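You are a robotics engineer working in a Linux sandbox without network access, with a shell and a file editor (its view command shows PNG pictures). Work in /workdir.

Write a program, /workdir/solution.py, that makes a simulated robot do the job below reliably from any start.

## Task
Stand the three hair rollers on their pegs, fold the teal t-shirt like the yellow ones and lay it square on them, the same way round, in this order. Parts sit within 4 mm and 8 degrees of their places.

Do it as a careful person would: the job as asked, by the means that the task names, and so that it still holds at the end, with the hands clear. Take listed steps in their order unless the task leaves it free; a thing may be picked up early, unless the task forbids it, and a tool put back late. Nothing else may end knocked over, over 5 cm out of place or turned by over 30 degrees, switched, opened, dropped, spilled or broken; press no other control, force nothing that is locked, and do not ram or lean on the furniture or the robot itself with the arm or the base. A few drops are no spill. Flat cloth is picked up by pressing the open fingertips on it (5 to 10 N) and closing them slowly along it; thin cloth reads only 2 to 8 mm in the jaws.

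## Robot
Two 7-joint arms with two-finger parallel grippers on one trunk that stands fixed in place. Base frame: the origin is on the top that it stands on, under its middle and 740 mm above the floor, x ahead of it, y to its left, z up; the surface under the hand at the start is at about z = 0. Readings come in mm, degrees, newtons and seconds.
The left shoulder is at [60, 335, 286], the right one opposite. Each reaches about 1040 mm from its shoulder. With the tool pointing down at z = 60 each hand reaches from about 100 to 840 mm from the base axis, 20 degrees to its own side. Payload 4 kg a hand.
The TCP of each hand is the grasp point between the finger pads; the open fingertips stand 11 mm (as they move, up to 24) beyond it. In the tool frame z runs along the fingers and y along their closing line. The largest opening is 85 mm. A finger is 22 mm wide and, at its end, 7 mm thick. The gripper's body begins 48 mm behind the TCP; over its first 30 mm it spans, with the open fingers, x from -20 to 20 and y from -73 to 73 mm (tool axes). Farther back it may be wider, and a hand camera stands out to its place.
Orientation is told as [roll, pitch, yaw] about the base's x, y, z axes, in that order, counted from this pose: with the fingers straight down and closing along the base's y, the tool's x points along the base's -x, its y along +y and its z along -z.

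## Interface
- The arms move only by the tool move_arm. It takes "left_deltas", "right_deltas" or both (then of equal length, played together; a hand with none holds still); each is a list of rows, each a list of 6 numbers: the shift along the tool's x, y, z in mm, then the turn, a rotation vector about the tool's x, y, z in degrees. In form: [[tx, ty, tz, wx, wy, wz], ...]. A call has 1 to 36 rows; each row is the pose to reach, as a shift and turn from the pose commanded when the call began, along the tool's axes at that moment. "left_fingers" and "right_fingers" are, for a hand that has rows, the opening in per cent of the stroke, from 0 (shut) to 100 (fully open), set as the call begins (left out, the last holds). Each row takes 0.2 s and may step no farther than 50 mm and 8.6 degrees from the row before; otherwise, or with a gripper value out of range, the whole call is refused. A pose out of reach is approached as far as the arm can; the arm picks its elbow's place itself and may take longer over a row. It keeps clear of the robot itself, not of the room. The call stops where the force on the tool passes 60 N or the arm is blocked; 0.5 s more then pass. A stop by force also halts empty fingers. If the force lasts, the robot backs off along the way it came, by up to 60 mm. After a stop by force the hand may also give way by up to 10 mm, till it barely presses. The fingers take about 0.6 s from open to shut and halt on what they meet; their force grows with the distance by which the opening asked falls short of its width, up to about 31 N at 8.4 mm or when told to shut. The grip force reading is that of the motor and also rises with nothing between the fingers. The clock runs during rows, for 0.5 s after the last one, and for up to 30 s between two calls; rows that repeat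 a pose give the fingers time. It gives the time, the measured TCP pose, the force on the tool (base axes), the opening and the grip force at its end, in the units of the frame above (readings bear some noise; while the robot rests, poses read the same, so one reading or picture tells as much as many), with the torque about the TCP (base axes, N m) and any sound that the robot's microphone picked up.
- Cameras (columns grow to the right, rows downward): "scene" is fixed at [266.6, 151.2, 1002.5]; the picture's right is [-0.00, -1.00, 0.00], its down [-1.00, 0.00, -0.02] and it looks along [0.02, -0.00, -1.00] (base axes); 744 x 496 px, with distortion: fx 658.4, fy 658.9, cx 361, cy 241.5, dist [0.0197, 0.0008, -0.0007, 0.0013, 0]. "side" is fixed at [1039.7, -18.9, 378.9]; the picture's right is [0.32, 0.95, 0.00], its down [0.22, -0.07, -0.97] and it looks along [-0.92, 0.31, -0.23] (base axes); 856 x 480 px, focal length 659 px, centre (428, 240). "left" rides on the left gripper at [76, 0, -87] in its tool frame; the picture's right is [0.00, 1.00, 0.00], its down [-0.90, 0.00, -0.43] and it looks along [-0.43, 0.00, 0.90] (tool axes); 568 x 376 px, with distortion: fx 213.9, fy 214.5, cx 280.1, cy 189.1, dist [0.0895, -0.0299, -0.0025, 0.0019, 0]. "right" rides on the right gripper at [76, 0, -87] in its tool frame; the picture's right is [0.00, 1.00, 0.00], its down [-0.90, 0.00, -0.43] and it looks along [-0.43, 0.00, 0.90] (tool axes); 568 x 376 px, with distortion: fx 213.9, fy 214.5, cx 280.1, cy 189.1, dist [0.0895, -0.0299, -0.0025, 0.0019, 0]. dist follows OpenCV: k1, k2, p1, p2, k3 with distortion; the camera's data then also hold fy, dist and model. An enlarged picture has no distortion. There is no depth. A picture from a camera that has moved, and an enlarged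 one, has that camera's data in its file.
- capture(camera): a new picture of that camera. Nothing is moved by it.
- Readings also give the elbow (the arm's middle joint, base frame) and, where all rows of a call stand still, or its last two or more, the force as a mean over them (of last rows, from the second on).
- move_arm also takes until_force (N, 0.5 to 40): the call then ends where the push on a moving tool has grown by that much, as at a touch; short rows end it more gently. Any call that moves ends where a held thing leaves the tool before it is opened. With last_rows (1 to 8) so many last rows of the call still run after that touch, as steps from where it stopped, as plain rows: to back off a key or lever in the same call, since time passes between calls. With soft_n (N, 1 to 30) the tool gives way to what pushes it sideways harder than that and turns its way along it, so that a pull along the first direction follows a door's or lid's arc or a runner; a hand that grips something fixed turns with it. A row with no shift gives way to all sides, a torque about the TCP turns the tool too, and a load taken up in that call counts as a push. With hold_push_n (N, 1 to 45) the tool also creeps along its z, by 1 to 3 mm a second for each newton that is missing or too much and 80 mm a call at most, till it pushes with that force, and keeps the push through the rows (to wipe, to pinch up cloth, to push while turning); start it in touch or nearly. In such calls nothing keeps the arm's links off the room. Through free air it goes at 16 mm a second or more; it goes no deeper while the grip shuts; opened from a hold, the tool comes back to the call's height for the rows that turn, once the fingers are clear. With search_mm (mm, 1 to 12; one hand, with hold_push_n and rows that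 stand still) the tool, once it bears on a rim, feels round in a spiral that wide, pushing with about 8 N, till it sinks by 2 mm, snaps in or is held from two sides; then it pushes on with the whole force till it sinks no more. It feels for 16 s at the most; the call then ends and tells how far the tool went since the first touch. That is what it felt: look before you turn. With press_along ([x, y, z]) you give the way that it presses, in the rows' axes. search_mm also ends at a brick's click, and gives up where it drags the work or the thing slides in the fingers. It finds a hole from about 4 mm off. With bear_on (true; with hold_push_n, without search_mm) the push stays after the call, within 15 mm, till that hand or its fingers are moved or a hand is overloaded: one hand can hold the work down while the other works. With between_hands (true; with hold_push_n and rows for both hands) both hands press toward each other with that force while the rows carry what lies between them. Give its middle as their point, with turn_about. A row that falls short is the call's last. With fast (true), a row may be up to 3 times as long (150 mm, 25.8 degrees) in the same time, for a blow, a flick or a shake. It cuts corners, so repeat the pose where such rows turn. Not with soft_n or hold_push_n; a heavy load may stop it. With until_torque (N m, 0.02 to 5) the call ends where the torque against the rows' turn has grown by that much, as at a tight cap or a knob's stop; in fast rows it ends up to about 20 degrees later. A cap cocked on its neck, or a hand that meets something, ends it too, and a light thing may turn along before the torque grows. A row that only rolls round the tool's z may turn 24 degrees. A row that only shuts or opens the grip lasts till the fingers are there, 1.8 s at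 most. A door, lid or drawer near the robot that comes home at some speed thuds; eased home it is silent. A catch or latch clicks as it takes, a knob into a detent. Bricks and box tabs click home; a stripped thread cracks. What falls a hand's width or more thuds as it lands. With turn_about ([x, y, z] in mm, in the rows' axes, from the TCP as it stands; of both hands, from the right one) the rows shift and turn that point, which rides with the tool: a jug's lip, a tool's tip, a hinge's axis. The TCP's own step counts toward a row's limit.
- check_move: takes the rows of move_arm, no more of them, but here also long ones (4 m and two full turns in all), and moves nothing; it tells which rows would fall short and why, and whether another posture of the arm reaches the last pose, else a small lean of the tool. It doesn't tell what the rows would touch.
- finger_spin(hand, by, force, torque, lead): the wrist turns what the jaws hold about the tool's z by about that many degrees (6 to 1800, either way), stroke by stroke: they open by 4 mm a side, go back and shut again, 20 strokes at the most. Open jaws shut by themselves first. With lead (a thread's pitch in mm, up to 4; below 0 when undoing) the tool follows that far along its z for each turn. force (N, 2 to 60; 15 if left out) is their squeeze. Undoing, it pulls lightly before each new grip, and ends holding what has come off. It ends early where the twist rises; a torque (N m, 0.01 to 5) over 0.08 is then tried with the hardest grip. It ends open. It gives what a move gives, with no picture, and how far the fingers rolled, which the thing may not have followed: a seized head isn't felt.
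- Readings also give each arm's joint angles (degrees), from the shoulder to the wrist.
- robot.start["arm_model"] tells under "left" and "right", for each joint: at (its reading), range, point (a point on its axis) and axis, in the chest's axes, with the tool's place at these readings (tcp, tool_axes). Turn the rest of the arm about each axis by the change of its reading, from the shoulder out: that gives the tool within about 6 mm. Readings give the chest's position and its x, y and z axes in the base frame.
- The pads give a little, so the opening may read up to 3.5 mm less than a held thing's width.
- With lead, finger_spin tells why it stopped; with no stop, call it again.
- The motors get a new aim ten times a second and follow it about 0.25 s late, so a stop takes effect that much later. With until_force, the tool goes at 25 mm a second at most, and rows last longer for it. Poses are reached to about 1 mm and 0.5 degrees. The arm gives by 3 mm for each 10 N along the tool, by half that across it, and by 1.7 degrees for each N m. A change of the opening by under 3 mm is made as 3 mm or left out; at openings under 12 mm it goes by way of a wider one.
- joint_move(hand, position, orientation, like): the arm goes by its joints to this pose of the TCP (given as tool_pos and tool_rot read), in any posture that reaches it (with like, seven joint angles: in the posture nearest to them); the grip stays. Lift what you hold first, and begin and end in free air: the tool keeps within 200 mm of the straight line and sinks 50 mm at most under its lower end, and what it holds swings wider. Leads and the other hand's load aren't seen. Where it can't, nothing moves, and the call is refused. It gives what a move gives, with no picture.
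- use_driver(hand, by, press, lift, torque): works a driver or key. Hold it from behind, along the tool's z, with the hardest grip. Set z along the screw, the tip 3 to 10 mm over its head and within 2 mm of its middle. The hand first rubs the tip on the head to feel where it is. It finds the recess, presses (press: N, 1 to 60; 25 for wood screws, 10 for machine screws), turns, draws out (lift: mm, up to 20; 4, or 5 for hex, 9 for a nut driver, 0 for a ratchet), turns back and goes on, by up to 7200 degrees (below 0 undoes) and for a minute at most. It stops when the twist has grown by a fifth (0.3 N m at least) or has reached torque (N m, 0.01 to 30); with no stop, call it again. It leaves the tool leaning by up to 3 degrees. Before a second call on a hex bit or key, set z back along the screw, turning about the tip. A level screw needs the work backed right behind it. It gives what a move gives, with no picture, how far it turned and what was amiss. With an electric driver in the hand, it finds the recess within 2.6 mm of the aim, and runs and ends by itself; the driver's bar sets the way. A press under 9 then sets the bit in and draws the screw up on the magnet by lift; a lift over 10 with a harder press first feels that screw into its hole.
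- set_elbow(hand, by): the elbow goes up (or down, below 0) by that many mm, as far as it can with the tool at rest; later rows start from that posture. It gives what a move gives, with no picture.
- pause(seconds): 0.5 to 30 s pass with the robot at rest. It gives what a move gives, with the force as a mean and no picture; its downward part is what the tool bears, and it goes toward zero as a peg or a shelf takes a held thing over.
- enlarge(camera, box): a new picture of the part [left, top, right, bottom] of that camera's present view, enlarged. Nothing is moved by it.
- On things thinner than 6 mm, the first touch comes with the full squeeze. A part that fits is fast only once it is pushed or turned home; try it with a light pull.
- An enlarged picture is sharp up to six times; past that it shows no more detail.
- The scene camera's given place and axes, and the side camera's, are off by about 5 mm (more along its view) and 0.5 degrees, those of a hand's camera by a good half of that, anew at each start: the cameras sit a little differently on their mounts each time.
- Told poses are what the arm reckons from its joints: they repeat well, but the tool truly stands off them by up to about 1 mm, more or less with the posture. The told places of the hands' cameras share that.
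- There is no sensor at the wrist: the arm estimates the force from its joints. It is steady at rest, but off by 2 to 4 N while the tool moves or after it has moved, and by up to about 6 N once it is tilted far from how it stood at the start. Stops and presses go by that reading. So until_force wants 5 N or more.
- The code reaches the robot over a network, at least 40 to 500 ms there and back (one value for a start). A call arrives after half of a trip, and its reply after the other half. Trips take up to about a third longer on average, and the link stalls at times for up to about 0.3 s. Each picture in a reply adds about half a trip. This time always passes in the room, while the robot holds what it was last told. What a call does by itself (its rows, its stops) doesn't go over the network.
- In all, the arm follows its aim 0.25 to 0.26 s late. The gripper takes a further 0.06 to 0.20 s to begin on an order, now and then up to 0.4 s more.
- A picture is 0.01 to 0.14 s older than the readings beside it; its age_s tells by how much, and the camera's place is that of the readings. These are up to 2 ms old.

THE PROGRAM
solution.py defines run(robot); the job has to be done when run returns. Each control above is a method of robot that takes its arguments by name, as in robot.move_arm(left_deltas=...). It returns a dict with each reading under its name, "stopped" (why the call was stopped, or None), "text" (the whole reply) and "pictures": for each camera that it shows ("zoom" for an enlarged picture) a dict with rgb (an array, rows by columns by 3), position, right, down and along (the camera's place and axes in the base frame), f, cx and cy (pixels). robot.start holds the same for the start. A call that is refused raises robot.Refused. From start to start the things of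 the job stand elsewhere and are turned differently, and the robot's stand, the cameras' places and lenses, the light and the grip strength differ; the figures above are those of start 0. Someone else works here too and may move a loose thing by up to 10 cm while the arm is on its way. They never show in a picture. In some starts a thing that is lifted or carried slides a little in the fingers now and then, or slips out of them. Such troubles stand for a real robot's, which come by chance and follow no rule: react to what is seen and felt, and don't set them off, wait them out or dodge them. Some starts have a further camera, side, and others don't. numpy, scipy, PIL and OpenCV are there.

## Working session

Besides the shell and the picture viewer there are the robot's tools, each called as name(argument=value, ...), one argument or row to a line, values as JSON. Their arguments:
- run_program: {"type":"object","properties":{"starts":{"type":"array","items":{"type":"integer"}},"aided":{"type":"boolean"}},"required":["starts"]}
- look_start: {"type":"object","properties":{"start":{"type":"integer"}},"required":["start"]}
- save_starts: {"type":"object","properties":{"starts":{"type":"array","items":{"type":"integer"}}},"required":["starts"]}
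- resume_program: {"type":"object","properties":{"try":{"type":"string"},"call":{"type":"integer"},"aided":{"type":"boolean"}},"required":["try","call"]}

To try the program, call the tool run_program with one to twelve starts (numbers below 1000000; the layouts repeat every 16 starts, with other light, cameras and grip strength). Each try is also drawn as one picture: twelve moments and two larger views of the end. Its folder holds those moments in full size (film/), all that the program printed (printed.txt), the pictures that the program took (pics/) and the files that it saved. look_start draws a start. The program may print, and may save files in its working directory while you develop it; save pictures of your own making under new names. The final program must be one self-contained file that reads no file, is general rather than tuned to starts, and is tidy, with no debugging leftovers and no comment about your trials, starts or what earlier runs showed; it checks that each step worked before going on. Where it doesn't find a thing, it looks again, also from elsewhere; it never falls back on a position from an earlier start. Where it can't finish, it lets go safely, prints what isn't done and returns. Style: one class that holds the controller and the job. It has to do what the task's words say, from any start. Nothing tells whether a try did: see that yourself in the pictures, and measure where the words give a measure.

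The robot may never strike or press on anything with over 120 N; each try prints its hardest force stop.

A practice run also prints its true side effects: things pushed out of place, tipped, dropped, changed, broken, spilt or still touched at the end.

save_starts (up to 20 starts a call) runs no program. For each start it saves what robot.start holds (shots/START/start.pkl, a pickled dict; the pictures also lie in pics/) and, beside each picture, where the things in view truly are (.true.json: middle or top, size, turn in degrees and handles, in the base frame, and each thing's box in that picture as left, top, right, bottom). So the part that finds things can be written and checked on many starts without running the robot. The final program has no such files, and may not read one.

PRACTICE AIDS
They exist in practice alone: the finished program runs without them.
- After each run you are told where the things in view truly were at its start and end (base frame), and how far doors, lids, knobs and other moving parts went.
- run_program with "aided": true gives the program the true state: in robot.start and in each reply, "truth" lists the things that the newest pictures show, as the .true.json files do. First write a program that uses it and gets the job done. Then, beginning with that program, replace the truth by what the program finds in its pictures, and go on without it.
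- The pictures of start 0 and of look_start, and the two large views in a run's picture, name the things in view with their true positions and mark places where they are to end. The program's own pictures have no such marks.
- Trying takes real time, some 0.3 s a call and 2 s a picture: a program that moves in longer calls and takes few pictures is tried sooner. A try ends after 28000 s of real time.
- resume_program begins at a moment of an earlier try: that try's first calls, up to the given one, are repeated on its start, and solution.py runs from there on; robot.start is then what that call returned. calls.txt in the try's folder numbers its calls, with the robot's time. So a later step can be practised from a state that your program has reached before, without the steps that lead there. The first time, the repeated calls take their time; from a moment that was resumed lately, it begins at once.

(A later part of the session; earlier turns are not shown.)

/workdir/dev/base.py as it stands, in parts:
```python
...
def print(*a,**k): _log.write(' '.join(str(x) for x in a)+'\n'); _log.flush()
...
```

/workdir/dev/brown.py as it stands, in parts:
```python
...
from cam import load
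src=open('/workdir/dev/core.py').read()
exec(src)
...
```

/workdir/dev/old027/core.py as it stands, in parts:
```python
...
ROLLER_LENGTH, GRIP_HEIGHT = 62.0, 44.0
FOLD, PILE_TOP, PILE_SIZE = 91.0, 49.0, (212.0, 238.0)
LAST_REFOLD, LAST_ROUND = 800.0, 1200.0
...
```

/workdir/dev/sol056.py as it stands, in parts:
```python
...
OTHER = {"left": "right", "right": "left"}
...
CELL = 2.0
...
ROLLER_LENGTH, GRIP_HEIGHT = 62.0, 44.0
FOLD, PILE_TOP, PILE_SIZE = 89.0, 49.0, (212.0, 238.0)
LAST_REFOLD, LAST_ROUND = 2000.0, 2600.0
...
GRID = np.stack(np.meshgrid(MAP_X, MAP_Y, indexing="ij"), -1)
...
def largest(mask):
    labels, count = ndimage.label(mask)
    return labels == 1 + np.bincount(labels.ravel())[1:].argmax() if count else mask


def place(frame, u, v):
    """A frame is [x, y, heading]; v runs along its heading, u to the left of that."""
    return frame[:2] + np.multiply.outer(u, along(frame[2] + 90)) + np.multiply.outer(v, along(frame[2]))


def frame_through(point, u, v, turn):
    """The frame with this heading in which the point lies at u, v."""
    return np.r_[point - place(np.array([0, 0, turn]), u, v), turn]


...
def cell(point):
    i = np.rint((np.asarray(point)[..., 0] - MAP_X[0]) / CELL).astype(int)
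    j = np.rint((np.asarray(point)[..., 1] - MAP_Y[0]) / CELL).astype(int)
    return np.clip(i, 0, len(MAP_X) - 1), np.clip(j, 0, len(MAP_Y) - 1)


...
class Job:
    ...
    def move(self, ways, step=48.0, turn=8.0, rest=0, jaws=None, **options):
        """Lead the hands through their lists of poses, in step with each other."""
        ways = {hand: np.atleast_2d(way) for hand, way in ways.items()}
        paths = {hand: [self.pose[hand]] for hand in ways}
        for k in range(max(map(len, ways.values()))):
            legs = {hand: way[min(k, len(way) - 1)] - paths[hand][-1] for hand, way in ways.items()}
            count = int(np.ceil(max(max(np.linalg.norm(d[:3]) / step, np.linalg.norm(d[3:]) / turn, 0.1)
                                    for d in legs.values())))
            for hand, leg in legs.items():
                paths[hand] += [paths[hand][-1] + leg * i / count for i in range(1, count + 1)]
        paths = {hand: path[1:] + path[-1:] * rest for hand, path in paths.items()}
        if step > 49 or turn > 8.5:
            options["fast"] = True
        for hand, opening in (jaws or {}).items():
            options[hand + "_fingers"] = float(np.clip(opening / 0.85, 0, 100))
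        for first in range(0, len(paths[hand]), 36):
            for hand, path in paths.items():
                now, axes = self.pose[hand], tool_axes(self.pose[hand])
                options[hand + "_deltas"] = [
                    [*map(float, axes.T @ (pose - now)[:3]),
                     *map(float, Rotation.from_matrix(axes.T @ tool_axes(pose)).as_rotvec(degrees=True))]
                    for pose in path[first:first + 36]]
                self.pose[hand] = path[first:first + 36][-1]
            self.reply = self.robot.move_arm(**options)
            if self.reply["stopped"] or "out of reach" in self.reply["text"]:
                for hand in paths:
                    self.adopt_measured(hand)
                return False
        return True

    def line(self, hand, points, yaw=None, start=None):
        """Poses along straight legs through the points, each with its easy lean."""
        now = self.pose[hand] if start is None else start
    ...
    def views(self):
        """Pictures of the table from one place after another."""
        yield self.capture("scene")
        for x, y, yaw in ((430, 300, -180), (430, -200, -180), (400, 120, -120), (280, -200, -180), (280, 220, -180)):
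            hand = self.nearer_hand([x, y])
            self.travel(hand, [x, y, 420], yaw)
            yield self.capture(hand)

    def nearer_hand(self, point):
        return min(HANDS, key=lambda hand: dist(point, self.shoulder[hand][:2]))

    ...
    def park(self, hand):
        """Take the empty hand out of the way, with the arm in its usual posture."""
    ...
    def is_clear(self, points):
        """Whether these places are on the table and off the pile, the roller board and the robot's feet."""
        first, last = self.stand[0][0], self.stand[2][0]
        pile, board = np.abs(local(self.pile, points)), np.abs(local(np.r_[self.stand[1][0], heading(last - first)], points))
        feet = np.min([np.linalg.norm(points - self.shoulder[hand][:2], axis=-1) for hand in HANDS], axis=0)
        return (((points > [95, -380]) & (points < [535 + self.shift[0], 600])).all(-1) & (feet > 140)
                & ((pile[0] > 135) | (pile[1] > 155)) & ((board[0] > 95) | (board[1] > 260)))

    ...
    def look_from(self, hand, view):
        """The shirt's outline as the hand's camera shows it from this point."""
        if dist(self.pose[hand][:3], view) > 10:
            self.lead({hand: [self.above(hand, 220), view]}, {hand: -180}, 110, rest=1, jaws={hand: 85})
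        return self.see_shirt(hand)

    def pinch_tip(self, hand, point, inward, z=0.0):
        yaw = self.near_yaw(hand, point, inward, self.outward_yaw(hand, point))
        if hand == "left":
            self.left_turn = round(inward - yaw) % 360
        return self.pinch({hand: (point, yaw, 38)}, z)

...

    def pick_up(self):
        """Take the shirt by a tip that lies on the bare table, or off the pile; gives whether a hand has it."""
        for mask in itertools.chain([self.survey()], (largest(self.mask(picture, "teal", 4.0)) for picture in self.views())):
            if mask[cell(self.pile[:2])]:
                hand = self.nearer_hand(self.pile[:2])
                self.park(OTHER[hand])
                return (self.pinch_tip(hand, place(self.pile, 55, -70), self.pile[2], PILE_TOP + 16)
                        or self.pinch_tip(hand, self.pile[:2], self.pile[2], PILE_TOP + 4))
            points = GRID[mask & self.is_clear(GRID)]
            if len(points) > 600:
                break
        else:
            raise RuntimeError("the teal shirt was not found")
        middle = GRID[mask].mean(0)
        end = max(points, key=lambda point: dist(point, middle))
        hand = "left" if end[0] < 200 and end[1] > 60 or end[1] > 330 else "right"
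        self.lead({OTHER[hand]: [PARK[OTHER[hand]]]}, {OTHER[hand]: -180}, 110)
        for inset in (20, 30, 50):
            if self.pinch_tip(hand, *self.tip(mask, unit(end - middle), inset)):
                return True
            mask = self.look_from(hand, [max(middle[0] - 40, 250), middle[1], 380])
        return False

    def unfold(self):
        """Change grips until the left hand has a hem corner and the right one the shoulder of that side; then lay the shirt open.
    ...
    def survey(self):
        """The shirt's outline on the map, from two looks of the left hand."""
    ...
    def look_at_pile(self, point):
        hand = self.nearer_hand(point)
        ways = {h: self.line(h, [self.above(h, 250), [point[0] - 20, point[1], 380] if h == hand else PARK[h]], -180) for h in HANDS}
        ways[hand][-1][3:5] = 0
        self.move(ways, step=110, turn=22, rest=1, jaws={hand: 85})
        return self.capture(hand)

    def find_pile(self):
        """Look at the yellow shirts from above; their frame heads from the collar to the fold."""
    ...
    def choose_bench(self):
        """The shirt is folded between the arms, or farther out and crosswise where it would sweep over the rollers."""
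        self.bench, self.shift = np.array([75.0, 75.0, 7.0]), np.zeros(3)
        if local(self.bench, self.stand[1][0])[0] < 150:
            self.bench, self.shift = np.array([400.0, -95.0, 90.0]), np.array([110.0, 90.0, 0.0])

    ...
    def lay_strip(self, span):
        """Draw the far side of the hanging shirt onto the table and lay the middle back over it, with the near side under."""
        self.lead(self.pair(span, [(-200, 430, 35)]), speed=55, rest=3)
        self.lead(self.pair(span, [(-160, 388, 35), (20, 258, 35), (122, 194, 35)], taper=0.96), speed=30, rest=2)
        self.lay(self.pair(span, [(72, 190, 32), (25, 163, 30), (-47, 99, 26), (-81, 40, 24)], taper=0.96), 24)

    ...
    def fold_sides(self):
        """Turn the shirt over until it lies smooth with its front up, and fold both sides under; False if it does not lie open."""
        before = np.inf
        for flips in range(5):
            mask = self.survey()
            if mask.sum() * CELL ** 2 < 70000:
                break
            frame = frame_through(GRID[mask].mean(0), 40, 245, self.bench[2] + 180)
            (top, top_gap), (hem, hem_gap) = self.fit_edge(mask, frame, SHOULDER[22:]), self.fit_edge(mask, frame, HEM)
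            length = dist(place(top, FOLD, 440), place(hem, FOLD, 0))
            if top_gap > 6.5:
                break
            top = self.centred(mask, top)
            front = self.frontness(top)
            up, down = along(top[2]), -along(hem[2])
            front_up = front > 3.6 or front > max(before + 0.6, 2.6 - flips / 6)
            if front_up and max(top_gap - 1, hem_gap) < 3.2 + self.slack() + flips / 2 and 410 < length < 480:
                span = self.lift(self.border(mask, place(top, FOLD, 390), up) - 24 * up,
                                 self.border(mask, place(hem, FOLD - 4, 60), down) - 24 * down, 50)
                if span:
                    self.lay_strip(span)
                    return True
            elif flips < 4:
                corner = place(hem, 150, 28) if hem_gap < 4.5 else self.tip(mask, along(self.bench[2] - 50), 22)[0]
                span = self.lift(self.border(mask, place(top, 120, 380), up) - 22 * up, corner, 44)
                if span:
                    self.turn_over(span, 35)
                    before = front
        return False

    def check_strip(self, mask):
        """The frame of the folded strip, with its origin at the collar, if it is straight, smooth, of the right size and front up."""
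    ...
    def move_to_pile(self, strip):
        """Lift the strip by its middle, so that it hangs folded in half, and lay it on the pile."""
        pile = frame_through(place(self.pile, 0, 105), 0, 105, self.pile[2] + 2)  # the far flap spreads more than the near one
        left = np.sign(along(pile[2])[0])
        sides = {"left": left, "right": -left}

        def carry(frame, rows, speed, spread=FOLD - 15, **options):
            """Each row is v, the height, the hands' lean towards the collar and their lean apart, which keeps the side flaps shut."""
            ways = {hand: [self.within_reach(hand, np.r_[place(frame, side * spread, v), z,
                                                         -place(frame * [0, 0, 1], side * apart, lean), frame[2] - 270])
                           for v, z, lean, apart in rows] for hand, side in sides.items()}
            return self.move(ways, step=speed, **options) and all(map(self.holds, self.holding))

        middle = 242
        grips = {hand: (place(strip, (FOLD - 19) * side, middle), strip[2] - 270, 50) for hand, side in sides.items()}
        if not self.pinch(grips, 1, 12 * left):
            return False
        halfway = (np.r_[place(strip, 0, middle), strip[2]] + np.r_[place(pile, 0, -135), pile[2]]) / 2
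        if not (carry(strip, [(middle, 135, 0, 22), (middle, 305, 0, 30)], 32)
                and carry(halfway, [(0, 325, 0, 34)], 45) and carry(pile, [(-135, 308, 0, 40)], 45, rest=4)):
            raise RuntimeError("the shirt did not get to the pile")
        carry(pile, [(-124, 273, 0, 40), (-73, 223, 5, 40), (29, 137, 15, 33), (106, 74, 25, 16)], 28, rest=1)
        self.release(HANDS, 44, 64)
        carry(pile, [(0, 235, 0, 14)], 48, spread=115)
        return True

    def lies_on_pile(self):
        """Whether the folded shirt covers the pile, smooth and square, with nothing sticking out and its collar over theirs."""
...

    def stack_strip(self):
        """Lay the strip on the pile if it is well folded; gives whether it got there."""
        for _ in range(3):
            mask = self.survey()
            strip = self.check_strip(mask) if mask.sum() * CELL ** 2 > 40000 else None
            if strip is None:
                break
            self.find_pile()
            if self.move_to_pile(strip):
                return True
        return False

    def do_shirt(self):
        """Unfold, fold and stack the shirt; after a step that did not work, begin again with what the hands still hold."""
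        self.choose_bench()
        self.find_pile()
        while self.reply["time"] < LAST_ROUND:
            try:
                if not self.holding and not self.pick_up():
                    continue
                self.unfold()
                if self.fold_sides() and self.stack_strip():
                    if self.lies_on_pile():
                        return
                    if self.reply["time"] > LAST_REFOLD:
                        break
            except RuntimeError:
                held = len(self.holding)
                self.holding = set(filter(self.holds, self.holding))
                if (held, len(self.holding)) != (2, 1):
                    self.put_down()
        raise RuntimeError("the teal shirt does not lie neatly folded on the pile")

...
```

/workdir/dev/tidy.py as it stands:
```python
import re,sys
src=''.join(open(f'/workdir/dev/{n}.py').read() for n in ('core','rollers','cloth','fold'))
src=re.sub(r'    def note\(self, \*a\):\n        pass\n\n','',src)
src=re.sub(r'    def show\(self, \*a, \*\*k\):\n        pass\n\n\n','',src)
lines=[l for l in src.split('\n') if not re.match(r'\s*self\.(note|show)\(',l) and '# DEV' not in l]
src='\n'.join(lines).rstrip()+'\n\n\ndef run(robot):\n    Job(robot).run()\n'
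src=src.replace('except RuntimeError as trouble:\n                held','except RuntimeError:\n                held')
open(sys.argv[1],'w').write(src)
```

View /tmp/a.png

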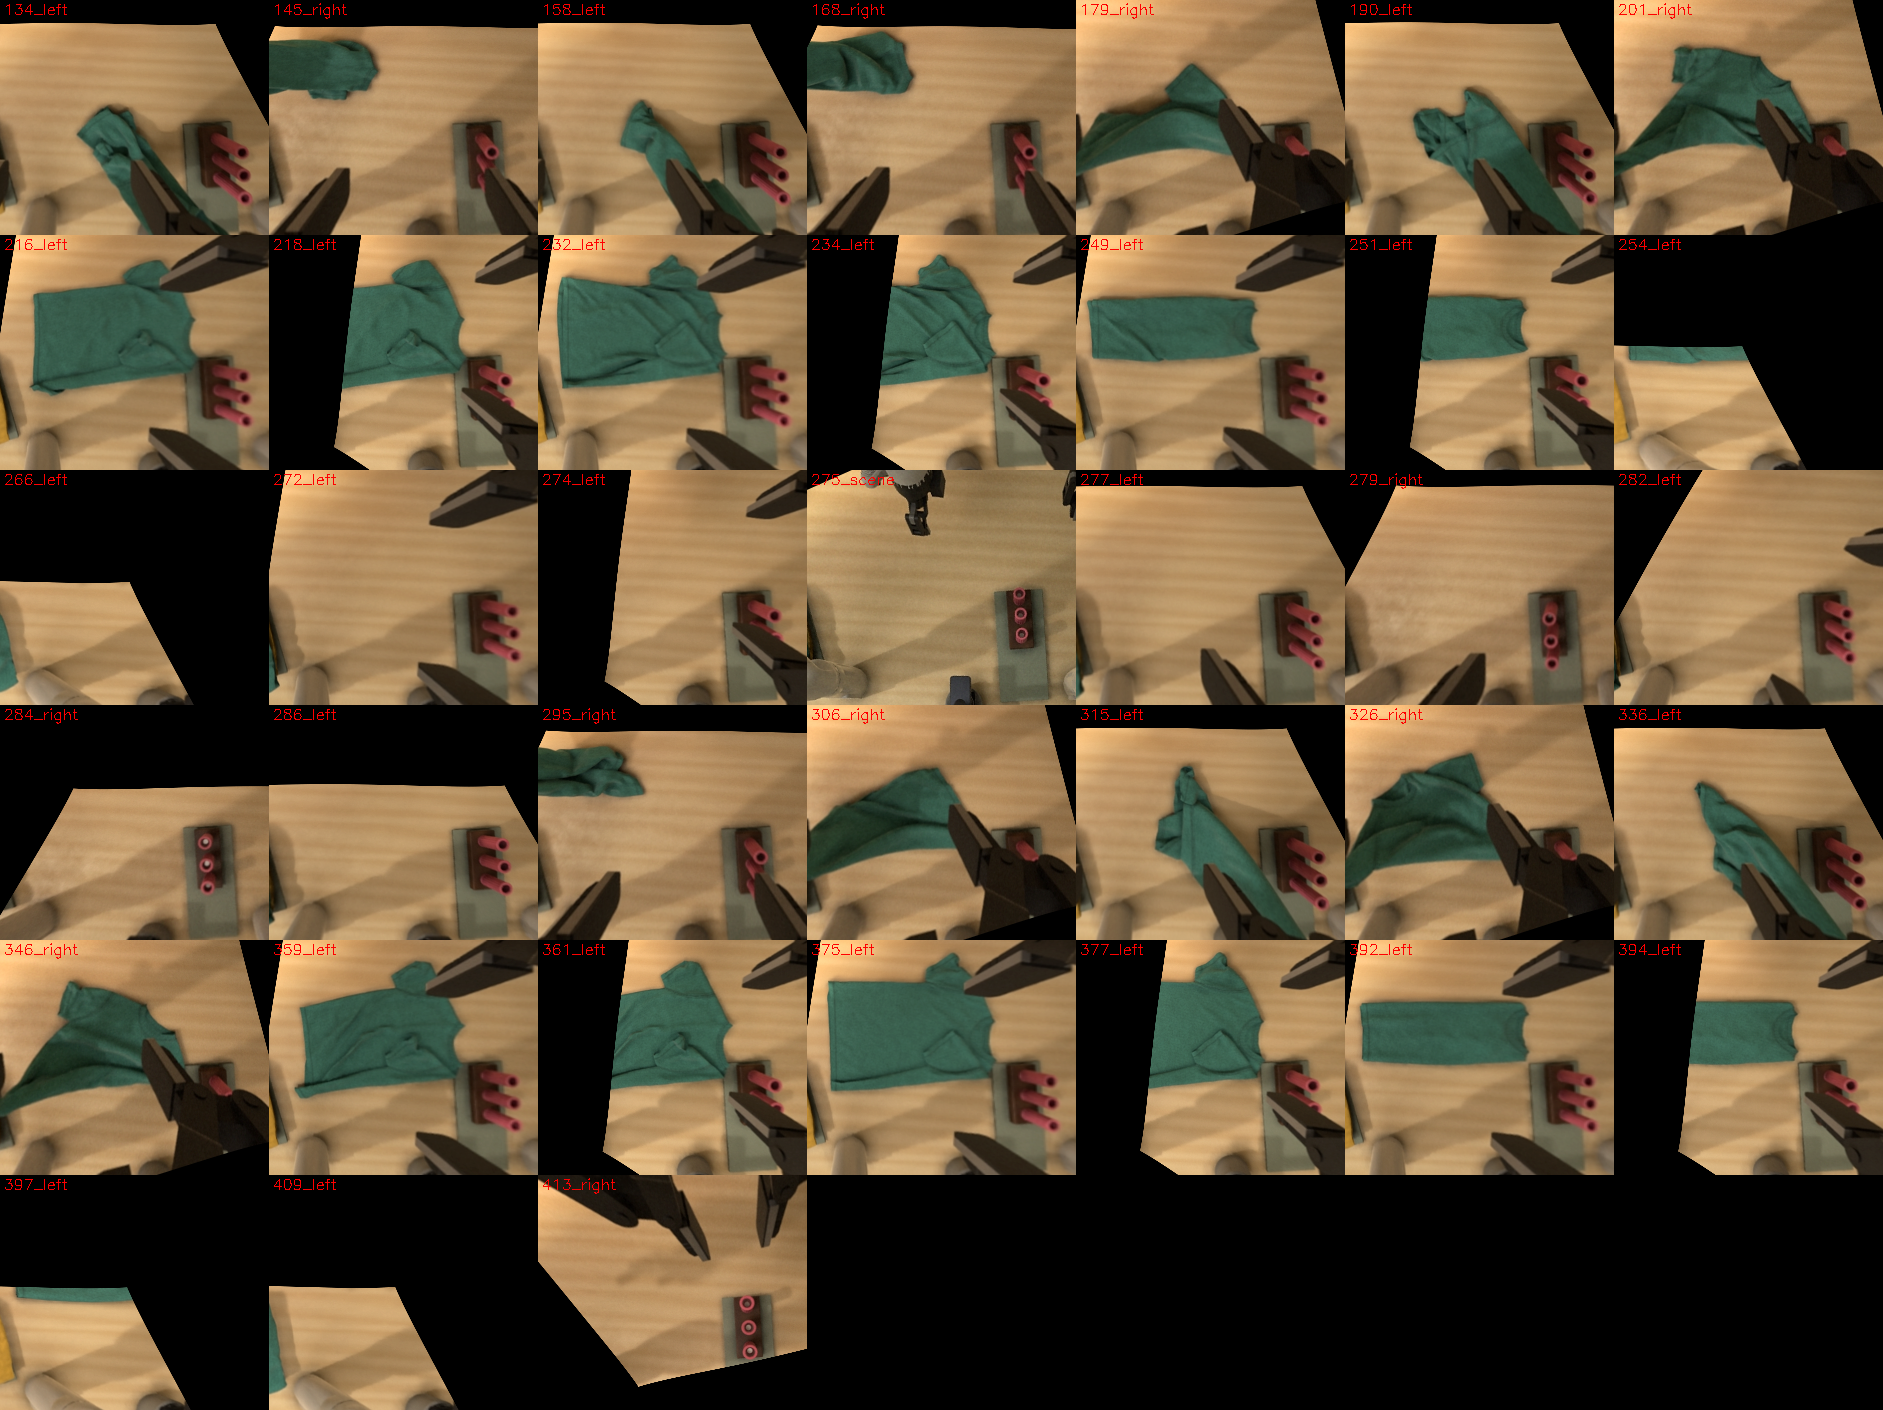

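```bash
cd /workdir && python3 - <<'E'
p='/workdir/dev/fold.py'; s=open(p).read()
def rep(a,b):
    global s
    assert s.count(a)==1,(s.count(a),a); s=s.replace(a,b)
rep('''(20, 258, 35), (122, 194, 35)], taper=0.96)''','''(20, 262, 35), (122, 198, 35)], taper=0.96)''')
rep('''[(-160, 388, 35),''','''[(-160, 392, 35),''')
rep('''[(72, 190, 32), (25, 163, 30), (-47, 99, 26), (-81, 40, 24)]''','''[(72, 194, 32), (24, 166, 30), (-50, 101, 26), (-85, 40, 24)]''')
rep('''        pile = frame_through(place(self.pile, 0, 105), 0, 105, self.pile[2] + 2)''','''        pile = frame_through(place(self.pile, 0, 101), 0, 105, self.pile[2] + 2)''')
rep('''and fold both sides under; False if it does not lie open."""''','''and fold both sides under."""''')
rep('''                if span:
                    self.lay_strip(span)
                    return True
''','''                if span:
                    return self.lay_strip(span)
''')
rep('''                    before = front
        return False
''','''                    before = front
        raise RuntimeError("the shirt does not lie open and smooth")
''')
a=s.index('    def stack_strip(self):'); b=s.index('                held = len(self.holding)')
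s=s[:a]+'''    def stack_strip(self):
        for _ in range(3):
            mask = self.survey()
            strip = self.check_strip(mask) if mask.sum() * CELL ** 2 > 40000 else None
            if strip is None:
                raise RuntimeError("the sides are not neatly folded")
            self.find_pile()
            if self.move_to_pile(strip):
                return
        raise RuntimeError("the folded strip was missed")

    def do_shirt(self):
        """Unfold, fold and stack the shirt; after a step that did not work, begin again with what the hands still hold."""
        self.choose_bench()
        self.find_pile()
        while self.reply["time"] < LAST_ROUND:
            try:
                if not self.holding:
                    self.pick_up()
                self.unfold()
                self.fold_sides()
                self.stack_strip()
                if self.lies_on_pile():
                    return
                if self.reply["time"] > LAST_REFOLD:
                    break
                print("Beginning again: the shirt does not lie neatly on the pile")
            except RuntimeError as trouble:
                print(f"Beginning again: {trouble}")
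'''+s[b:]
open(p,'w').write(s)

p='/workdir/dev/cloth.py'; s=open(p).read()
a=s.index('    def pick_up(self):'); b=s.index('        middle = GRID[mask].mean(0)\n        end = max')
s=s[:a]+'''    def take_off_pile(self):
        hand = self.nearer_hand(self.pile[:2])
        self.park(OTHER[hand])
        for point, z in ((place(self.pile, 55, -70), PILE_TOP + 16), (self.pile[:2], PILE_TOP + 4)):
            if self.pinch_tip(hand, point, self.pile[2], z):
                return
        raise RuntimeError("the shirt on the pile was missed")

    def pick_up(self):
        """Take the shirt by a tip that lies on the bare table, or off the pile."""
        def outlines():
            yield self.survey()
            for picture in itertools.chain([self.look_at_pile(self.pile[:2])], self.views()):
                yield largest(self.mask(picture, "teal", 4.0))
        for mask in outlines():
            if mask[cell(self.pile[:2])]:
                return self.take_off_pile()
            points = GRID[mask & self.is_clear(GRID)]
            if len(points) > 600:
                break
        else:
            raise RuntimeError("the teal shirt was not found")
'''+s[b:]
rep('''                return True
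            mask = self.look_from(hand, [max(middle[0] - 40, 250), middle[1], 380])
        return False
''','''                return
            mask = self.look_from(hand, [max(middle[0] - 40, 250), middle[1], 380])
        raise RuntimeError("the tip of the shirt was missed")
''')
open(p,'w').write(s)
p='/workdir/dev/core.py'; s=open(p).read()
rep('FOLD, PILE_TOP, PILE_SIZE = 89.0,','FOLD, PILE_TOP, PILE_SIZE = 91.0,')
open(p,'w').write(s)
E
python3 dev/tidy.py /tmp/t.py; awk 'length>135' /tmp/t.py; diff dev/sol056.py /tmp/t.py
```

```text
18c18
< FOLD, PILE_TOP, PILE_SIZE = 89.0, 49.0, (212.0, 238.0)
---
> FOLD, PILE_TOP, PILE_SIZE = 91.0, 49.0, (212.0, 238.0)
668a669,676
>     def take_off_pile(self):
>         hand = self.nearer_hand(self.pile[:2])
>         self.park(OTHER[hand])
>         for point, z in ((place(self.pile, 55, -70), PILE_TOP + 16), (self.pile[:2], PILE_TOP + 4)):
>             if self.pinch_tip(hand, point, self.pile[2], z):
>                 return
>         raise RuntimeError("the shirt on the pile was missed")
> 
670,671c678,683
<         """Take the shirt by a tip that lies on the bare table, or off the pile; gives whether a hand has it."""
<         for mask in itertools.chain([self.survey()], (largest(self.mask(picture, "teal", 4.0)) for picture in self.views())):
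---
>         """Take the shirt by a tip that lies on the bare table, or off the pile."""
>         def outlines():
>             yield self.survey()
>             for picture in itertools.chain([self.look_at_pile(self.pile[:2])], self.views()):
>                 yield largest(self.mask(picture, "teal", 4.0))
>         for mask in outlines():
673,676c685
<                 hand = self.nearer_hand(self.pile[:2])
<                 self.park(OTHER[hand])
<                 return (self.pinch_tip(hand, place(self.pile, 55, -70), self.pile[2], PILE_TOP + 16)
<                         or self.pinch_tip(hand, self.pile[:2], self.pile[2], PILE_TOP + 4))
---
>                 return self.take_off_pile()
688c697
<                 return True
---
>                 return
690c699
<         return False
---
>         raise RuntimeError("the tip of the shirt was missed")
884,885c893,894
<         self.lead(self.pair(span, [(-160, 388, 35), (20, 258, 35), (122, 194, 35)], taper=0.96), speed=30, rest=2)
<         self.lay(self.pair(span, [(72, 190, 32), (25, 163, 30), (-47, 99, 26), (-81, 40, 24)], taper=0.96), 24)
---
>         self.lead(self.pair(span, [(-160, 392, 35), (20, 262, 35), (122, 198, 35)], taper=0.96), speed=30, rest=2)
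>         self.lay(self.pair(span, [(72, 194, 32), (24, 166, 30), (-50, 101, 26), (-85, 40, 24)], taper=0.96), 24)
892c901
<         """Turn the shirt over until it lies smooth with its front up, and fold both sides under; False if it does not lie open."""
---
>         """Turn the shirt over until it lies smooth with its front up, and fold both sides under."""
911,912c920
<                     self.lay_strip(span)
<                     return True
---
>                     return self.lay_strip(span)
919c927
<         return False
---
>         raise RuntimeError("the shirt does not lie open and smooth")
936c944
<         pile = frame_through(place(self.pile, 0, 105), 0, 105, self.pile[2] + 2)  # the far flap spreads more than the near one
---
>         pile = frame_through(place(self.pile, 0, 101), 0, 105, self.pile[2] + 2)  # the far flap spreads more than the near one
978d985
<         """Lay the strip on the pile if it is well folded; gives whether it got there."""
983c990
<                 break
---
>                 raise RuntimeError("the sides are not neatly folded")
986,987c993,994
<                 return True
<         return False
---
>                 return
>         raise RuntimeError("the folded strip was missed")
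995,996c1002,1003
<                 if not self.holding and not self.pick_up():
<                     continue
---
>                 if not self.holding:
>                     self.pick_up()
998,1003c1005,1013
<                 if self.fold_sides() and self.stack_strip():
<                     if self.lies_on_pile():
<                         return
<                     if self.reply["time"] > LAST_REFOLD:
<                         break
<             except RuntimeError:
---
>                 self.fold_sides()
>                 self.stack_strip()
>                 if self.lies_on_pile():
>                     return
>                 if self.reply["time"] > LAST_REFOLD:
>                     break
>                 print("Beginning again: the shirt does not lie neatly on the pile")
>             except RuntimeError as trouble:
>                 print(f"Beginning again: {trouble}")
```

```bash
cd /workdir && python3 - <<'E'
p='/workdir/dev/fold.py'; s=open(p).read()
s=s.replace('''    def stack_strip(self):
''','''    def stack_strip(self):
        """Lay the strip on the pile if it is well folded."""
''')
open(p,'w').write(s)
E
python3 dev/tidy.py /workdir/solution.py && python3 -m py_compile solution.py && cp solution.py dev/sol057.py; awk 'length>135' solution.py; ls runs | grep -E "start(244|25[3-9]|26[0-9])$"
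```

```text
(no output)
```

run_program(
  starts=[244,253,254,255,256,257,258,259,261,262,264,266],
)

```text
start 244: the program ran to its end; ended at 333 s after 185 calls; force stops 0; side effects: none; picture: runs/057_start244/film.png
truly, at the start (base frame, mm): roller stand middle [258.0, 442.0, 39.0], turned 93.0 degrees; hair roller middle [383.0, 413.0, 39.0], turned 93.0 degrees; hair roller middle [413.0, 486.0, 39.0], turned 93.0 degrees; hair roller middle [458.0, 430.0, 39.0], turned 93.0 degrees; teal t-shirt middle [335.0, 81.0, 35.0], its own corners (two of the hem, then the upper outer ends) [[360.0, 21.0, 1.0], [313.0, 72.0, 1.0], [347.0, 187.0, 2.0], [375.0, 105.0, 1.0]], the middle of its top edge [356.0, 96.0, 78.0], 17% lying open; roller board middle [330.0, 446.0, 4.0], turned 93.0 degrees; folded yellow t-shirt middle [370.0, -210.0, 39.0], turned 107.0 degrees; folded yellow t-shirt middle [361.0, -223.0, 18.0], turned 105.0 degrees; linen board middle [366.0, -214.0, 4.0], turned 106.0 degrees
truly, at the end (base frame, mm): roller stand middle [258.0, 442.0, 39.0], turned 93.0 degrees; hair roller middle [204.0, 440.0, 59.0], turned 95.0 degrees; hair roller middle [258.0, 443.0, 59.0], turned 99.0 degrees; hair roller middle [311.0, 445.0, 59.0], turned 103.0 degrees; teal t-shirt middle [374.0, -206.0, 65.0], its own corners (two of the hem, then the upper outer ends) [[305.0, -278.0, 51.0], [271.0, -188.0, 68.0], [300.0, -221.0, 64.0], [316.0, -189.0, 79.0]], the middle of its top edge [258.0, -245.0, 49.0], 29% lying open; folded yellow t-shirt middle [370.0, -210.0, 39.0], turned 107.0 degrees; folded yellow t-shirt middle [361.0, -223.0, 18.0], turned 105.0 degrees; linen board middle [366.0, -214.0, 4.0],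 turned 106.0 degrees; roller board middle [330.0, 446.0, 4.0], turned 93.0 degrees

start 253: the program ran to its end; ended at 781 s after 360 calls; force stops 0; side effects: none; picture: runs/057_start253/film.png
truly, at the start (base frame, mm): roller stand middle [292.0, 404.0, 39.0], turned 101.0 degrees; hair roller middle [420.0, 393.0, 39.0], turned 101.0 degrees; hair roller middle [439.0, 469.0, 39.0], turned 101.0 degrees; hair roller middle [493.0, 421.0, 39.0], turned 101.0 degrees; teal t-shirt middle [326.0, 107.0, 36.0], its own corners (two of the hem, then the upper outer ends) [[253.0, 111.0, 3.0], [338.0, 128.0, 20.0], [342.0, 6.0, 1.0], [272.0, 184.0, 1.0]], the middle of its top edge [419.0, 59.0, 3.0], 17% lying open; roller board middle [363.0, 418.0, 4.0], turned 101.0 degrees; folded yellow t-shirt middle [329.0, -271.0, 39.0], turned 118.0 degrees
truly, at the end (base frame, mm): roller stand middle [292.0, 404.0, 39.0], turned 101.0 degrees; hair roller middle [239.0, 394.0, 59.0], turned 130.0 degrees; hair roller middle [292.0, 403.0, 59.0], turned 98.0 degrees; hair roller middle [345.0, 415.0, 59.0], turned 105.0 degrees; teal t-shirt middle [329.0, -273.0, 65.0], its own corners (two of the hem, then the upper outer ends) [[262.0, -389.0, 52.0], [226.0, -267.0, 58.0], [266.0, -283.0, 56.0], [262.0, -250.0, 77.0]], the middle of its top edge [221.0, -328.0, 46.0], 27% lying open; folded yellow t-shirt middle [329.0, -271.0, 39.0], turned 118.0 degrees; folded yellow t-shirt middle [322.0, -279.0, 18.0], turned 116.0 degrees; linen board middle [325.0, -276.0, 4.0], turned 117.0 degrees; roller board middle [363.0, 418.0, 4.0], turned 101.0 degrees
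Beginning again: the shirt's corners were not found

start 254: the program ran to its end; ended at 363 s after 173 calls; force stops 0; side effects: none; picture: runs/057_start254/film.png
truly, at the start (base frame, mm): roller stand middle [236.0, 394.0, 39.0], turned 94.0 degrees; hair roller middle [362.0, 368.0, 39.0], turned 94.0 degrees; hair roller middle [390.0, 441.0, 39.0], turned 94.0 degrees; hair roller middle [437.0, 386.0, 39.0], turned 94.0 degrees; teal t-shirt middle [326.0, 107.0, 36.0], its own corners (two of the hem, then the upper outer ends) [[253.0, 111.0, 3.0], [338.0, 128.0, 20.0], [342.0, 6.0, 1.0], [272.0, 184.0, 1.0]], the middle of its top edge [419.0, 59.0, 3.0], 17% lying open; roller board middle [308.0, 399.0, 4.0], turned 94.0 degrees; folded yellow t-shirt middle [330.0, -197.0, 39.0], turned 110.0 degrees; folded yellow t-shirt middle [321.0, -209.0, 18.0], turned 107.0 degrees; linen board middle [325.0, -201.0, 4.0], turned 108.0 degrees
truly, at the end (base frame, mm): roller stand middle [236.0, 394.0, 39.0], turned 94.0 degrees; hair roller middle [182.0, 390.0, 59.0], turned 133.0 degrees; hair roller middle [291.0, 398.0, 59.0], turned 92.0 degrees; hair roller middle [236.0, 394.0, 59.0], turned 105.0 degrees; teal t-shirt middle [336.0, -202.0, 66.0], its own corners (two of the hem, then the upper outer ends) [[258.0, -240.0, 51.0], [241.0, -201.0, 63.0], [276.0, -225.0, 70.0], [263.0, -171.0, 83.0]], the middle of its top edge [222.0, -250.0, 49.0], 28% lying open; folded yellow t-shirt middle [330.0, -197.0, 39.0], turned 110.0 degrees; folded yellow t-shirt middle [321.0, -209.0, 18.0], turned 107.0 degrees; linen board middle [325.0, -201.0, 4.0], turned 108.0 degrees; roller board middle [308.0, 399.0, 4.0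], turned 94.0 degrees

start 255: the program ran to its end; ended at 356 s after 190 calls; force stops 0; side effects: none; picture: runs/057_start255/film.png
truly, at the start (base frame, mm): roller stand middle [282.0, 418.0, 39.0], turned 88.0 degrees; hair roller middle [405.0, 379.0, 39.0], turned 88.0 degrees; hair roller middle [441.0, 448.0, 39.0], turned 88.0 degrees; hair roller middle [481.0, 389.0, 39.0], turned 88.0 degrees; teal t-shirt middle [309.0, 119.0, 35.0], its own corners (two of the hem, then the upper outer ends) [[284.0, 179.0, 1.0], [331.0, 128.0, 1.0], [297.0, 13.0, 2.0], [269.0, 94.0, 1.0]], the middle of its top edge [288.0, 104.0, 78.0], 17% lying open; roller board middle [354.0, 416.0, 4.0], turned 88.0 degrees; folded yellow t-shirt middle [337.0, -268.0, 39.0], turned 118.0 degrees
truly, at the end (base frame, mm): roller stand middle [283.0, 418.0, 39.0], turned 88.0 degrees; hair roller middle [229.0, 419.0, 59.0], turned 70.0 degrees; hair roller middle [283.0, 417.0, 59.0], turned 93.0 degrees; hair roller middle [337.0, 415.0, 59.0], turned 95.0 degrees; teal t-shirt middle [344.0, -271.0, 65.0], its own corners (two of the hem, then the upper outer ends) [[272.0, -349.0, 60.0], [240.0, -277.0, 61.0], [307.0, -326.0, 66.0], [267.0, -268.0, 79.0]], the middle of its top edge [235.0, -316.0, 51.0], 28% lying open; folded yellow t-shirt middle [337.0, -268.0, 39.0], turned 118.0 degrees; folded yellow t-shirt middle [331.0, -277.0, 18.0], turned 116.0 degrees; linen board middle [334.0, -273.0, 4.0], turned 117.0 degrees; roller board middle [354.0, 416.0, 4.0], turned 88.0 degrees

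start 256: the program ran to its end; ended at 367 s after 187 calls; force stops 0; side effects: none; picture: runs/057_start256/film.png
truly, at the start (base frame, mm): roller stand middle [284.0, 369.0, 39.0], turned 103.0 degrees; hair roller middle [413.0, 363.0, 39.0], turned 103.0 degrees; hair roller middle [429.0, 440.0, 39.0], turned 103.0 degrees; hair roller middle [484.0, 393.0, 39.0], turned 103.0 degrees; teal t-shirt middle [335.0, 81.0, 35.0], its own corners (two of the hem, then the upper outer ends) [[360.0, 21.0, 1.0], [313.0, 72.0, 1.0], [347.0, 187.0, 2.0], [375.0, 105.0, 1.0]], the middle of its top edge [356.0, 96.0, 78.0], 17% lying open; folded yellow t-shirt middle [375.0, -175.0, 39.0], turned 73.0 degrees; roller board middle [354.0, 386.0, 4.0], turned 103.0 degrees; folded yellow t-shirt middle [365.0, -175.0, 18.0], turned 70.0 degrees; linen board middle [369.0, -176.0, 4.0], turned 72.0 degrees
truly, at the end (base frame, mm): roller stand middle [284.0, 369.0, 39.0], turned 103.0 degrees; hair roller middle [231.0, 358.0, 59.0], turned 117.0 degrees; hair roller middle [284.0, 370.0, 59.0], turned 96.0 degrees; hair roller middle [338.0, 382.0, 59.0], turned 105.0 degrees; teal t-shirt middle [378.0, -175.0, 64.0], its own corners (two of the hem, then the upper outer ends) [[248.0, -191.0, 48.0], [323.0, -109.0, 78.0], [315.0, -156.0, 69.0], [335.0, -135.0, 78.0]], the middle of its top edge [261.0, -136.0, 53.0], 28% lying open; folded yellow t-shirt middle [375.0, -175.0, 39.0], turned 73.0 degrees; folded yellow t-shirt middle [365.0, -175.0, 18.0], turned 70.0 degrees; linen board middle [369.0, -176.0, 4.0], turned 72.0 degrees; roller board middle [354.0, 386.0, 4.0], turned 103.0 degrees

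start 257: the program ran to its end; ended at 450 s after 212 calls; force stops 0; side effects: none; picture: runs/057_start257/film.png
truly, at the start (base frame, mm): roller stand middle [256.0, 392.0, 39.0], turned 95.0 degrees; hair roller middle [383.0, 367.0, 39.0], turned 95.0 degrees; hair roller middle [410.0, 441.0, 39.0], turned 95.0 degrees; hair roller middle [458.0, 387.0, 39.0], turned 95.0 degrees; teal t-shirt middle [318.0, 93.0, 36.0], its own corners (two of the hem, then the upper outer ends) [[391.0, 89.0, 3.0], [306.0, 72.0, 20.0], [303.0, 194.0, 1.0], [372.0, 16.0, 1.0]], the middle of its top edge [225.0, 141.0, 3.0], 16% lying open; roller board middle [328.0, 398.0, 4.0], turned 95.0 degrees; folded yellow t-shirt middle [334.0, -246.0, 39.0], turned 99.0 degrees; folded yellow t-shirt middle [322.0, -259.0, 18.0], turned 97.0 degrees; linen board middle [329.0, -250.0, 4.0], turned 98.0 degrees
truly, at the end (base frame, mm): roller stand middle [256.0, 392.0, 39.0], turned 95.0 degrees; hair roller middle [202.0, 388.0, 59.0], turned 129.0 degrees; hair roller middle [257.0, 392.0, 59.0], turned 95.0 degrees; hair roller middle [311.0, 396.0, 59.0], turned 101.0 degrees; teal t-shirt middle [336.0, -247.0, 66.0], its own corners (two of the hem, then the upper outer ends) [[233.0, -313.0, 51.0], [245.0, -237.0, 73.0], [277.0, -269.0, 68.0], [282.0, -239.0, 82.0]], the middle of its top edge [216.0, -263.0, 48.0], 28% lying open; folded yellow t-shirt middle [334.0, -246.0, 39.0], turned 99.0 degrees; folded yellow t-shirt middle [322.0, -259.0, 18.0], turned 97.0 degrees; linen board middle [329.0, -250.0, 4.0], turned 98.0 degrees; roller board middle [328.0, 398.0, 4.0], turned 95.0 degrees

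start 258: the program ran to its end; ended at 1256 s after 488 calls; force stops 0; side effects: none; picture: runs/057_start258/film.png
truly, at the start (base frame, mm): roller stand middle [238.0, 374.0, 39.0], turned 110.0 degrees; hair roller middle [366.0, 383.0, 39.0], turned 110.0 degrees; hair roller middle [373.0, 461.0, 39.0], turned 110.0 degrees; hair roller middle [433.0, 421.0, 39.0], turned 110.0 degrees; teal t-shirt middle [318.0, 93.0, 36.0], its own corners (two of the hem, then the upper outer ends) [[391.0, 89.0, 3.0], [306.0, 72.0, 20.0], [303.0, 194.0, 1.0], [372.0, 16.0, 1.0]], the middle of its top edge [225.0, 141.0, 3.0], 16% lying open; roller board middle [305.0, 398.0, 4.0], turned 110.0 degrees; folded yellow t-shirt middle [380.0, -248.0, 39.0], turned 102.0 degrees; folded yellow t-shirt middle [370.0, -261.0, 18.0], turned 100.0 degrees; linen board middle [376.0, -252.0, 4.0], turned 101.0 degrees
truly, at the end (base frame, mm): roller stand middle [238.0, 374.0, 39.0], turned 110.0 degrees; hair roller middle [187.0, 356.0, 59.0], turned 123.0 degrees; hair roller middle [238.0, 374.0, 59.0], turned 101.0 degrees; hair roller middle [288.0, 392.0, 59.0], turned 112.0 degrees; teal t-shirt middle [379.0, -251.0, 66.0], its own corners (two of the hem, then the upper outer ends) [[288.0, -312.0, 54.0], [283.0, -233.0, 60.0], [328.0, -261.0, 65.0], [321.0, -225.0, 83.0]], the middle of its top edge [265.0, -276.0, 49.0], 27% lying open; folded yellow t-shirt middle [380.0, -248.0, 39.0], turned 102.0 degrees; folded yellow t-shirt middle [370.0, -261.0, 18.0], turned 100.0 degrees; linen board middle [376.0, -252.0, 4.0], turned 101.0 degrees; roller board middle [305.0, 398.0, 4.0], turned 110.0 degrees
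Beginning again: the shirt's corners were not found
Beginning again: the shirt's corners were not found

start 259: the program ran to its end; ended at 507 s after 267 calls; force stops 0; side effects: none; picture: runs/057_start259/film.png
truly, at the start (base frame, mm): roller stand middle [297.0, 423.0, 39.0], turned 93.0 degrees; hair roller middle [423.0, 396.0, 39.0], turned 93.0 degrees; hair roller middle [452.0, 468.0, 39.0], turned 93.0 degrees; hair roller middle [498.0, 413.0, 39.0], turned 93.0 degrees; teal t-shirt middle [309.0, 119.0, 35.0], its own corners (two of the hem, then the upper outer ends) [[284.0, 179.0, 1.0], [331.0, 128.0, 1.0], [297.0, 13.0, 2.0], [269.0, 94.0, 1.0]], the middle of its top edge [288.0, 104.0, 78.0], 17% lying open; roller board middle [369.0, 427.0, 4.0], turned 93.0 degrees
truly, at the end (base frame, mm): roller stand middle [297.0, 423.0, 39.0], turned 93.0 degrees; hair roller middle [244.0, 421.0, 59.0], turned 139.0 degrees; hair roller middle [297.0, 423.0, 59.0], turned 96.0 degrees; hair roller middle [351.0, 427.0, 59.0], turned 96.0 degrees; teal t-shirt middle [342.0, -262.0, 67.0], its own corners (two of the hem, then the upper outer ends) [[221.0, -297.0, 51.0], [298.0, -192.0, 56.0], [277.0, -238.0, 58.0], [296.0, -207.0, 79.0]], the middle of its top edge [220.0, -228.0, 50.0], 27% lying open; folded yellow t-shirt middle [337.0, -259.0, 39.0], turned 79.0 degrees; folded yellow t-shirt middle [327.0, -255.0, 18.0], turned 76.0 degrees; linen board middle [331.0, -260.0, 4.0], turned 78.0 degrees; roller board middle [369.0, 427.0, 4.0], turned 93.0 degrees
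Beginning again: the shirt does not lie neatly on the pile

start 261: the program ran to its end; ended at 333 s after 175 calls; force stops 0; side effects: none; picture: runs/057_start261/film.png
truly, at the start (base frame, mm): roller stand middle [241.0, 437.0, 39.0], turned 80.0 degrees; hair roller middle [357.0, 382.0, 39.0], turned 80.0 degrees; hair roller middle [402.0, 446.0, 39.0], turned 80.0 degrees; hair roller middle [434.0, 382.0, 39.0], turned 80.0 degrees; teal t-shirt middle [309.0, 119.0, 35.0], its own corners (two of the hem, then the upper outer ends) [[284.0, 179.0, 1.0], [331.0, 128.0, 1.0], [297.0, 13.0, 2.0], [269.0, 94.0, 1.0]], the middle of its top edge [288.0, 104.0, 78.0], 17% lying open; roller board middle [312.0, 425.0, 4.0], turned 80.0 degrees; folded yellow t-shirt middle [323.0, -187.0, 39.0], turned 82.0 degrees; folded yellow t-shirt middle [314.0, -183.0, 18.0], turned 80.0 degrees; linen board middle [318.0, -189.0, 4.0], turned 81.0 degrees
truly, at the end (base frame, mm): roller stand middle [241.0, 437.0, 39.0], turned 80.0 degrees; hair roller middle [187.0, 446.0, 59.0], turned 92.0 degrees; hair roller middle [240.0, 437.0, 59.0], turned 103.0 degrees; hair roller middle [294.0, 428.0, 59.0], turned 96.0 degrees; teal t-shirt middle [328.0, -186.0, 65.0], its own corners (two of the hem, then the upper outer ends) [[229.0, -217.0, 60.0], [261.0, -121.0, 70.0], [271.0, -193.0, 57.0], [277.0, -137.0, 80.0]], the middle of its top edge [209.0, -168.0, 50.0], 29% lying open; folded yellow t-shirt middle [324.0, -187.0, 39.0], turned 82.0 degrees; folded yellow t-shirt middle [315.0, -183.0, 18.0], turned 79.0 degrees; linen board middle [318.0, -189.0, 4.0], turned 81.0 degrees; roller board middle [312.0, 425.0,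 4.0], turned 80.0 degrees

start 262: the program ran to its end; ended at 686 s after 322 calls; force stops 0; side effects: none; picture: runs/057_start262/film.png
truly, at the start (base frame, mm): roller stand middle [252.0, 426.0, 39.0], turned 104.0 degrees; hair roller middle [381.0, 422.0, 39.0], turned 104.0 degrees; hair roller middle [396.0, 499.0, 39.0], turned 104.0 degrees; hair roller middle [451.0, 453.0, 39.0], turned 104.0 degrees; teal t-shirt middle [335.0, 81.0, 35.0], its own corners (two of the hem, then the upper outer ends) [[360.0, 21.0, 1.0], [313.0, 72.0, 1.0], [347.0, 187.0, 2.0], [375.0, 105.0, 1.0]], the middle of its top edge [356.0, 96.0, 78.0], 17% lying open; roller board middle [322.0, 444.0, 4.0], turned 104.0 degrees; folded yellow t-shirt middle [323.0, -186.0, 39.0], turned 67.0 degrees; folded yellow t-shirt middle [313.0, -190.0, 18.0], turned 64.0 degrees; linen board middle [317.0, -187.0, 4.0], turned 66.0 degrees
truly, at the end (base frame, mm): roller stand middle [252.0, 426.0, 39.0], turned 104.0 degrees; hair roller middle [200.0, 413.0, 59.0], turned 143.0 degrees; hair roller middle [252.0, 425.0, 59.0], turned 104.0 degrees; hair roller middle [305.0, 439.0, 59.0], turned 110.0 degrees; teal t-shirt middle [327.0, -182.0, 66.0], its own corners (two of the hem, then the upper outer ends) [[209.0, -196.0, 51.0], [283.0, -120.0, 57.0], [265.0, -172.0, 64.0], [283.0, -136.0, 73.0]], the middle of its top edge [221.0, -126.0, 50.0], 28% lying open; folded yellow t-shirt middle [323.0, -186.0, 39.0], turned 67.0 degrees; folded yellow t-shirt middle [313.0, -190.0, 18.0], turned 64.0 degrees; linen board middle [317.0, -187.0, 4.0], turned 66.0 degrees; roller board middle [322.0, 444.0, 4.0], turned 104.0 degrees
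Beginning again: the shirt does not lie neatly on the pile
Beginning again: the shirt hangs in a bunch

start 264: the program ran to its end; ended at 404 s after 185 calls; force stops 0; side effects: none; picture: runs/057_start264/film.png
truly, at the start (base frame, mm): roller stand middle [241.0, -157.0, 39.0], turned -86.0 degrees; hair roller middle [115.0, -130.0, 39.0], turned -86.0 degrees; hair roller middle [87.0, -203.0, 39.0], turned -86.0 degrees; hair roller middle [40.0, -148.0, 39.0], turned -86.0 degrees; teal t-shirt middle [174.0, 143.0, 36.0], its own corners (two of the hem, then the upper outer ends) [[247.0, 139.0, 3.0], [162.0, 122.0, 20.0], [158.0, 244.0, 1.0], [228.0, 66.0, 1.0]], the middle of its top edge [81.0, 191.0, 3.0], 17% lying open
truly, at the end (base frame, mm): roller stand middle [238.0, -157.0, 39.0], turned -86.0 degrees; hair roller middle [185.0, -160.0, 59.0], turned -96.0 degrees; hair roller middle [237.0, -156.0, 59.0], turned -85.0 degrees; hair roller middle [293.0, -153.0, 59.0], turned -146.0 degrees; teal t-shirt middle [183.0, 536.0, 66.0], its own corners (two of the hem, then the upper outer ends) [[274.0, 602.0, 51.0], [261.0, 513.0, 51.0], [234.0, 548.0, 54.0], [248.0, 489.0, 83.0]], the middle of its top edge [304.0, 568.0, 50.0], 27% lying open; roller board middle [164.0, -162.0, 4.0], turned -86.0 degrees; folded yellow t-shirt middle [184.0, 539.0, 39.0], turned -73.0 degrees
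Beginning again: the shirt is not in view

start 266: the program ran to its end; ended at 300 s after 154 calls; force stops 0; side effects: none; picture: runs/057_start266/film.png
truly, at the start (base frame, mm): roller stand middle [295.0, 416.0, 39.0], turned 97.0 degrees; hair roller middle [422.0, 395.0, 39.0], turned 97.0 degrees; hair roller middle [447.0, 469.0, 39.0], turned 97.0 degrees; hair roller middle [496.0, 417.0, 39.0], turned 97.0 degrees; teal t-shirt middle [335.0, 81.0, 35.0], its own corners (two of the hem, then the upper outer ends) [[360.0, 21.0, 1.0], [313.0, 72.0, 1.0], [347.0, 187.0, 2.0], [375.0, 105.0, 1.0]], the middle of its top edge [356.0, 96.0, 78.0], 17% lying open; folded yellow t-shirt middle [379.0, -227.0, 39.0], turned 81.0 degrees; roller board middle [367.0, 424.0, 4.0], turned 97.0 degrees; folded yellow t-shirt middle [369.0, -222.0, 18.0], turned 78.0 degrees; linen board middle [373.0, -228.0, 4.0], turned 80.0 degrees
truly, at the end (base frame, mm): roller stand middle [296.0, 409.0, 39.0], turned 97.0 degrees; hair roller middle [243.0, 402.0, 59.0], turned 130.0 degrees; hair roller middle [295.0, 408.0, 59.0], turned 97.0 degrees; hair roller middle [350.0, 416.0, 59.0], turned 102.0 degrees; teal t-shirt middle [389.0, -235.0, 65.0], its own corners (two of the hem, then the upper outer ends) [[328.0, -239.0, 70.0], [298.0, -187.0, 59.0], [344.0, -230.0, 64.0], [340.0, -178.0, 72.0]], the middle of its top edge [267.0, -215.0, 51.0], 28% lying open; folded yellow t-shirt middle [379.0, -227.0, 39.0], turned 81.0 degrees; folded yellow t-shirt middle [369.0, -222.0, 18.0], turned 78.0 degrees; linen board middle [373.0, -228.0, 4.0], turned 80.0 degrees; roller board middle [366.0, 419.0, 4.0], turned 97.0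 degrees
```

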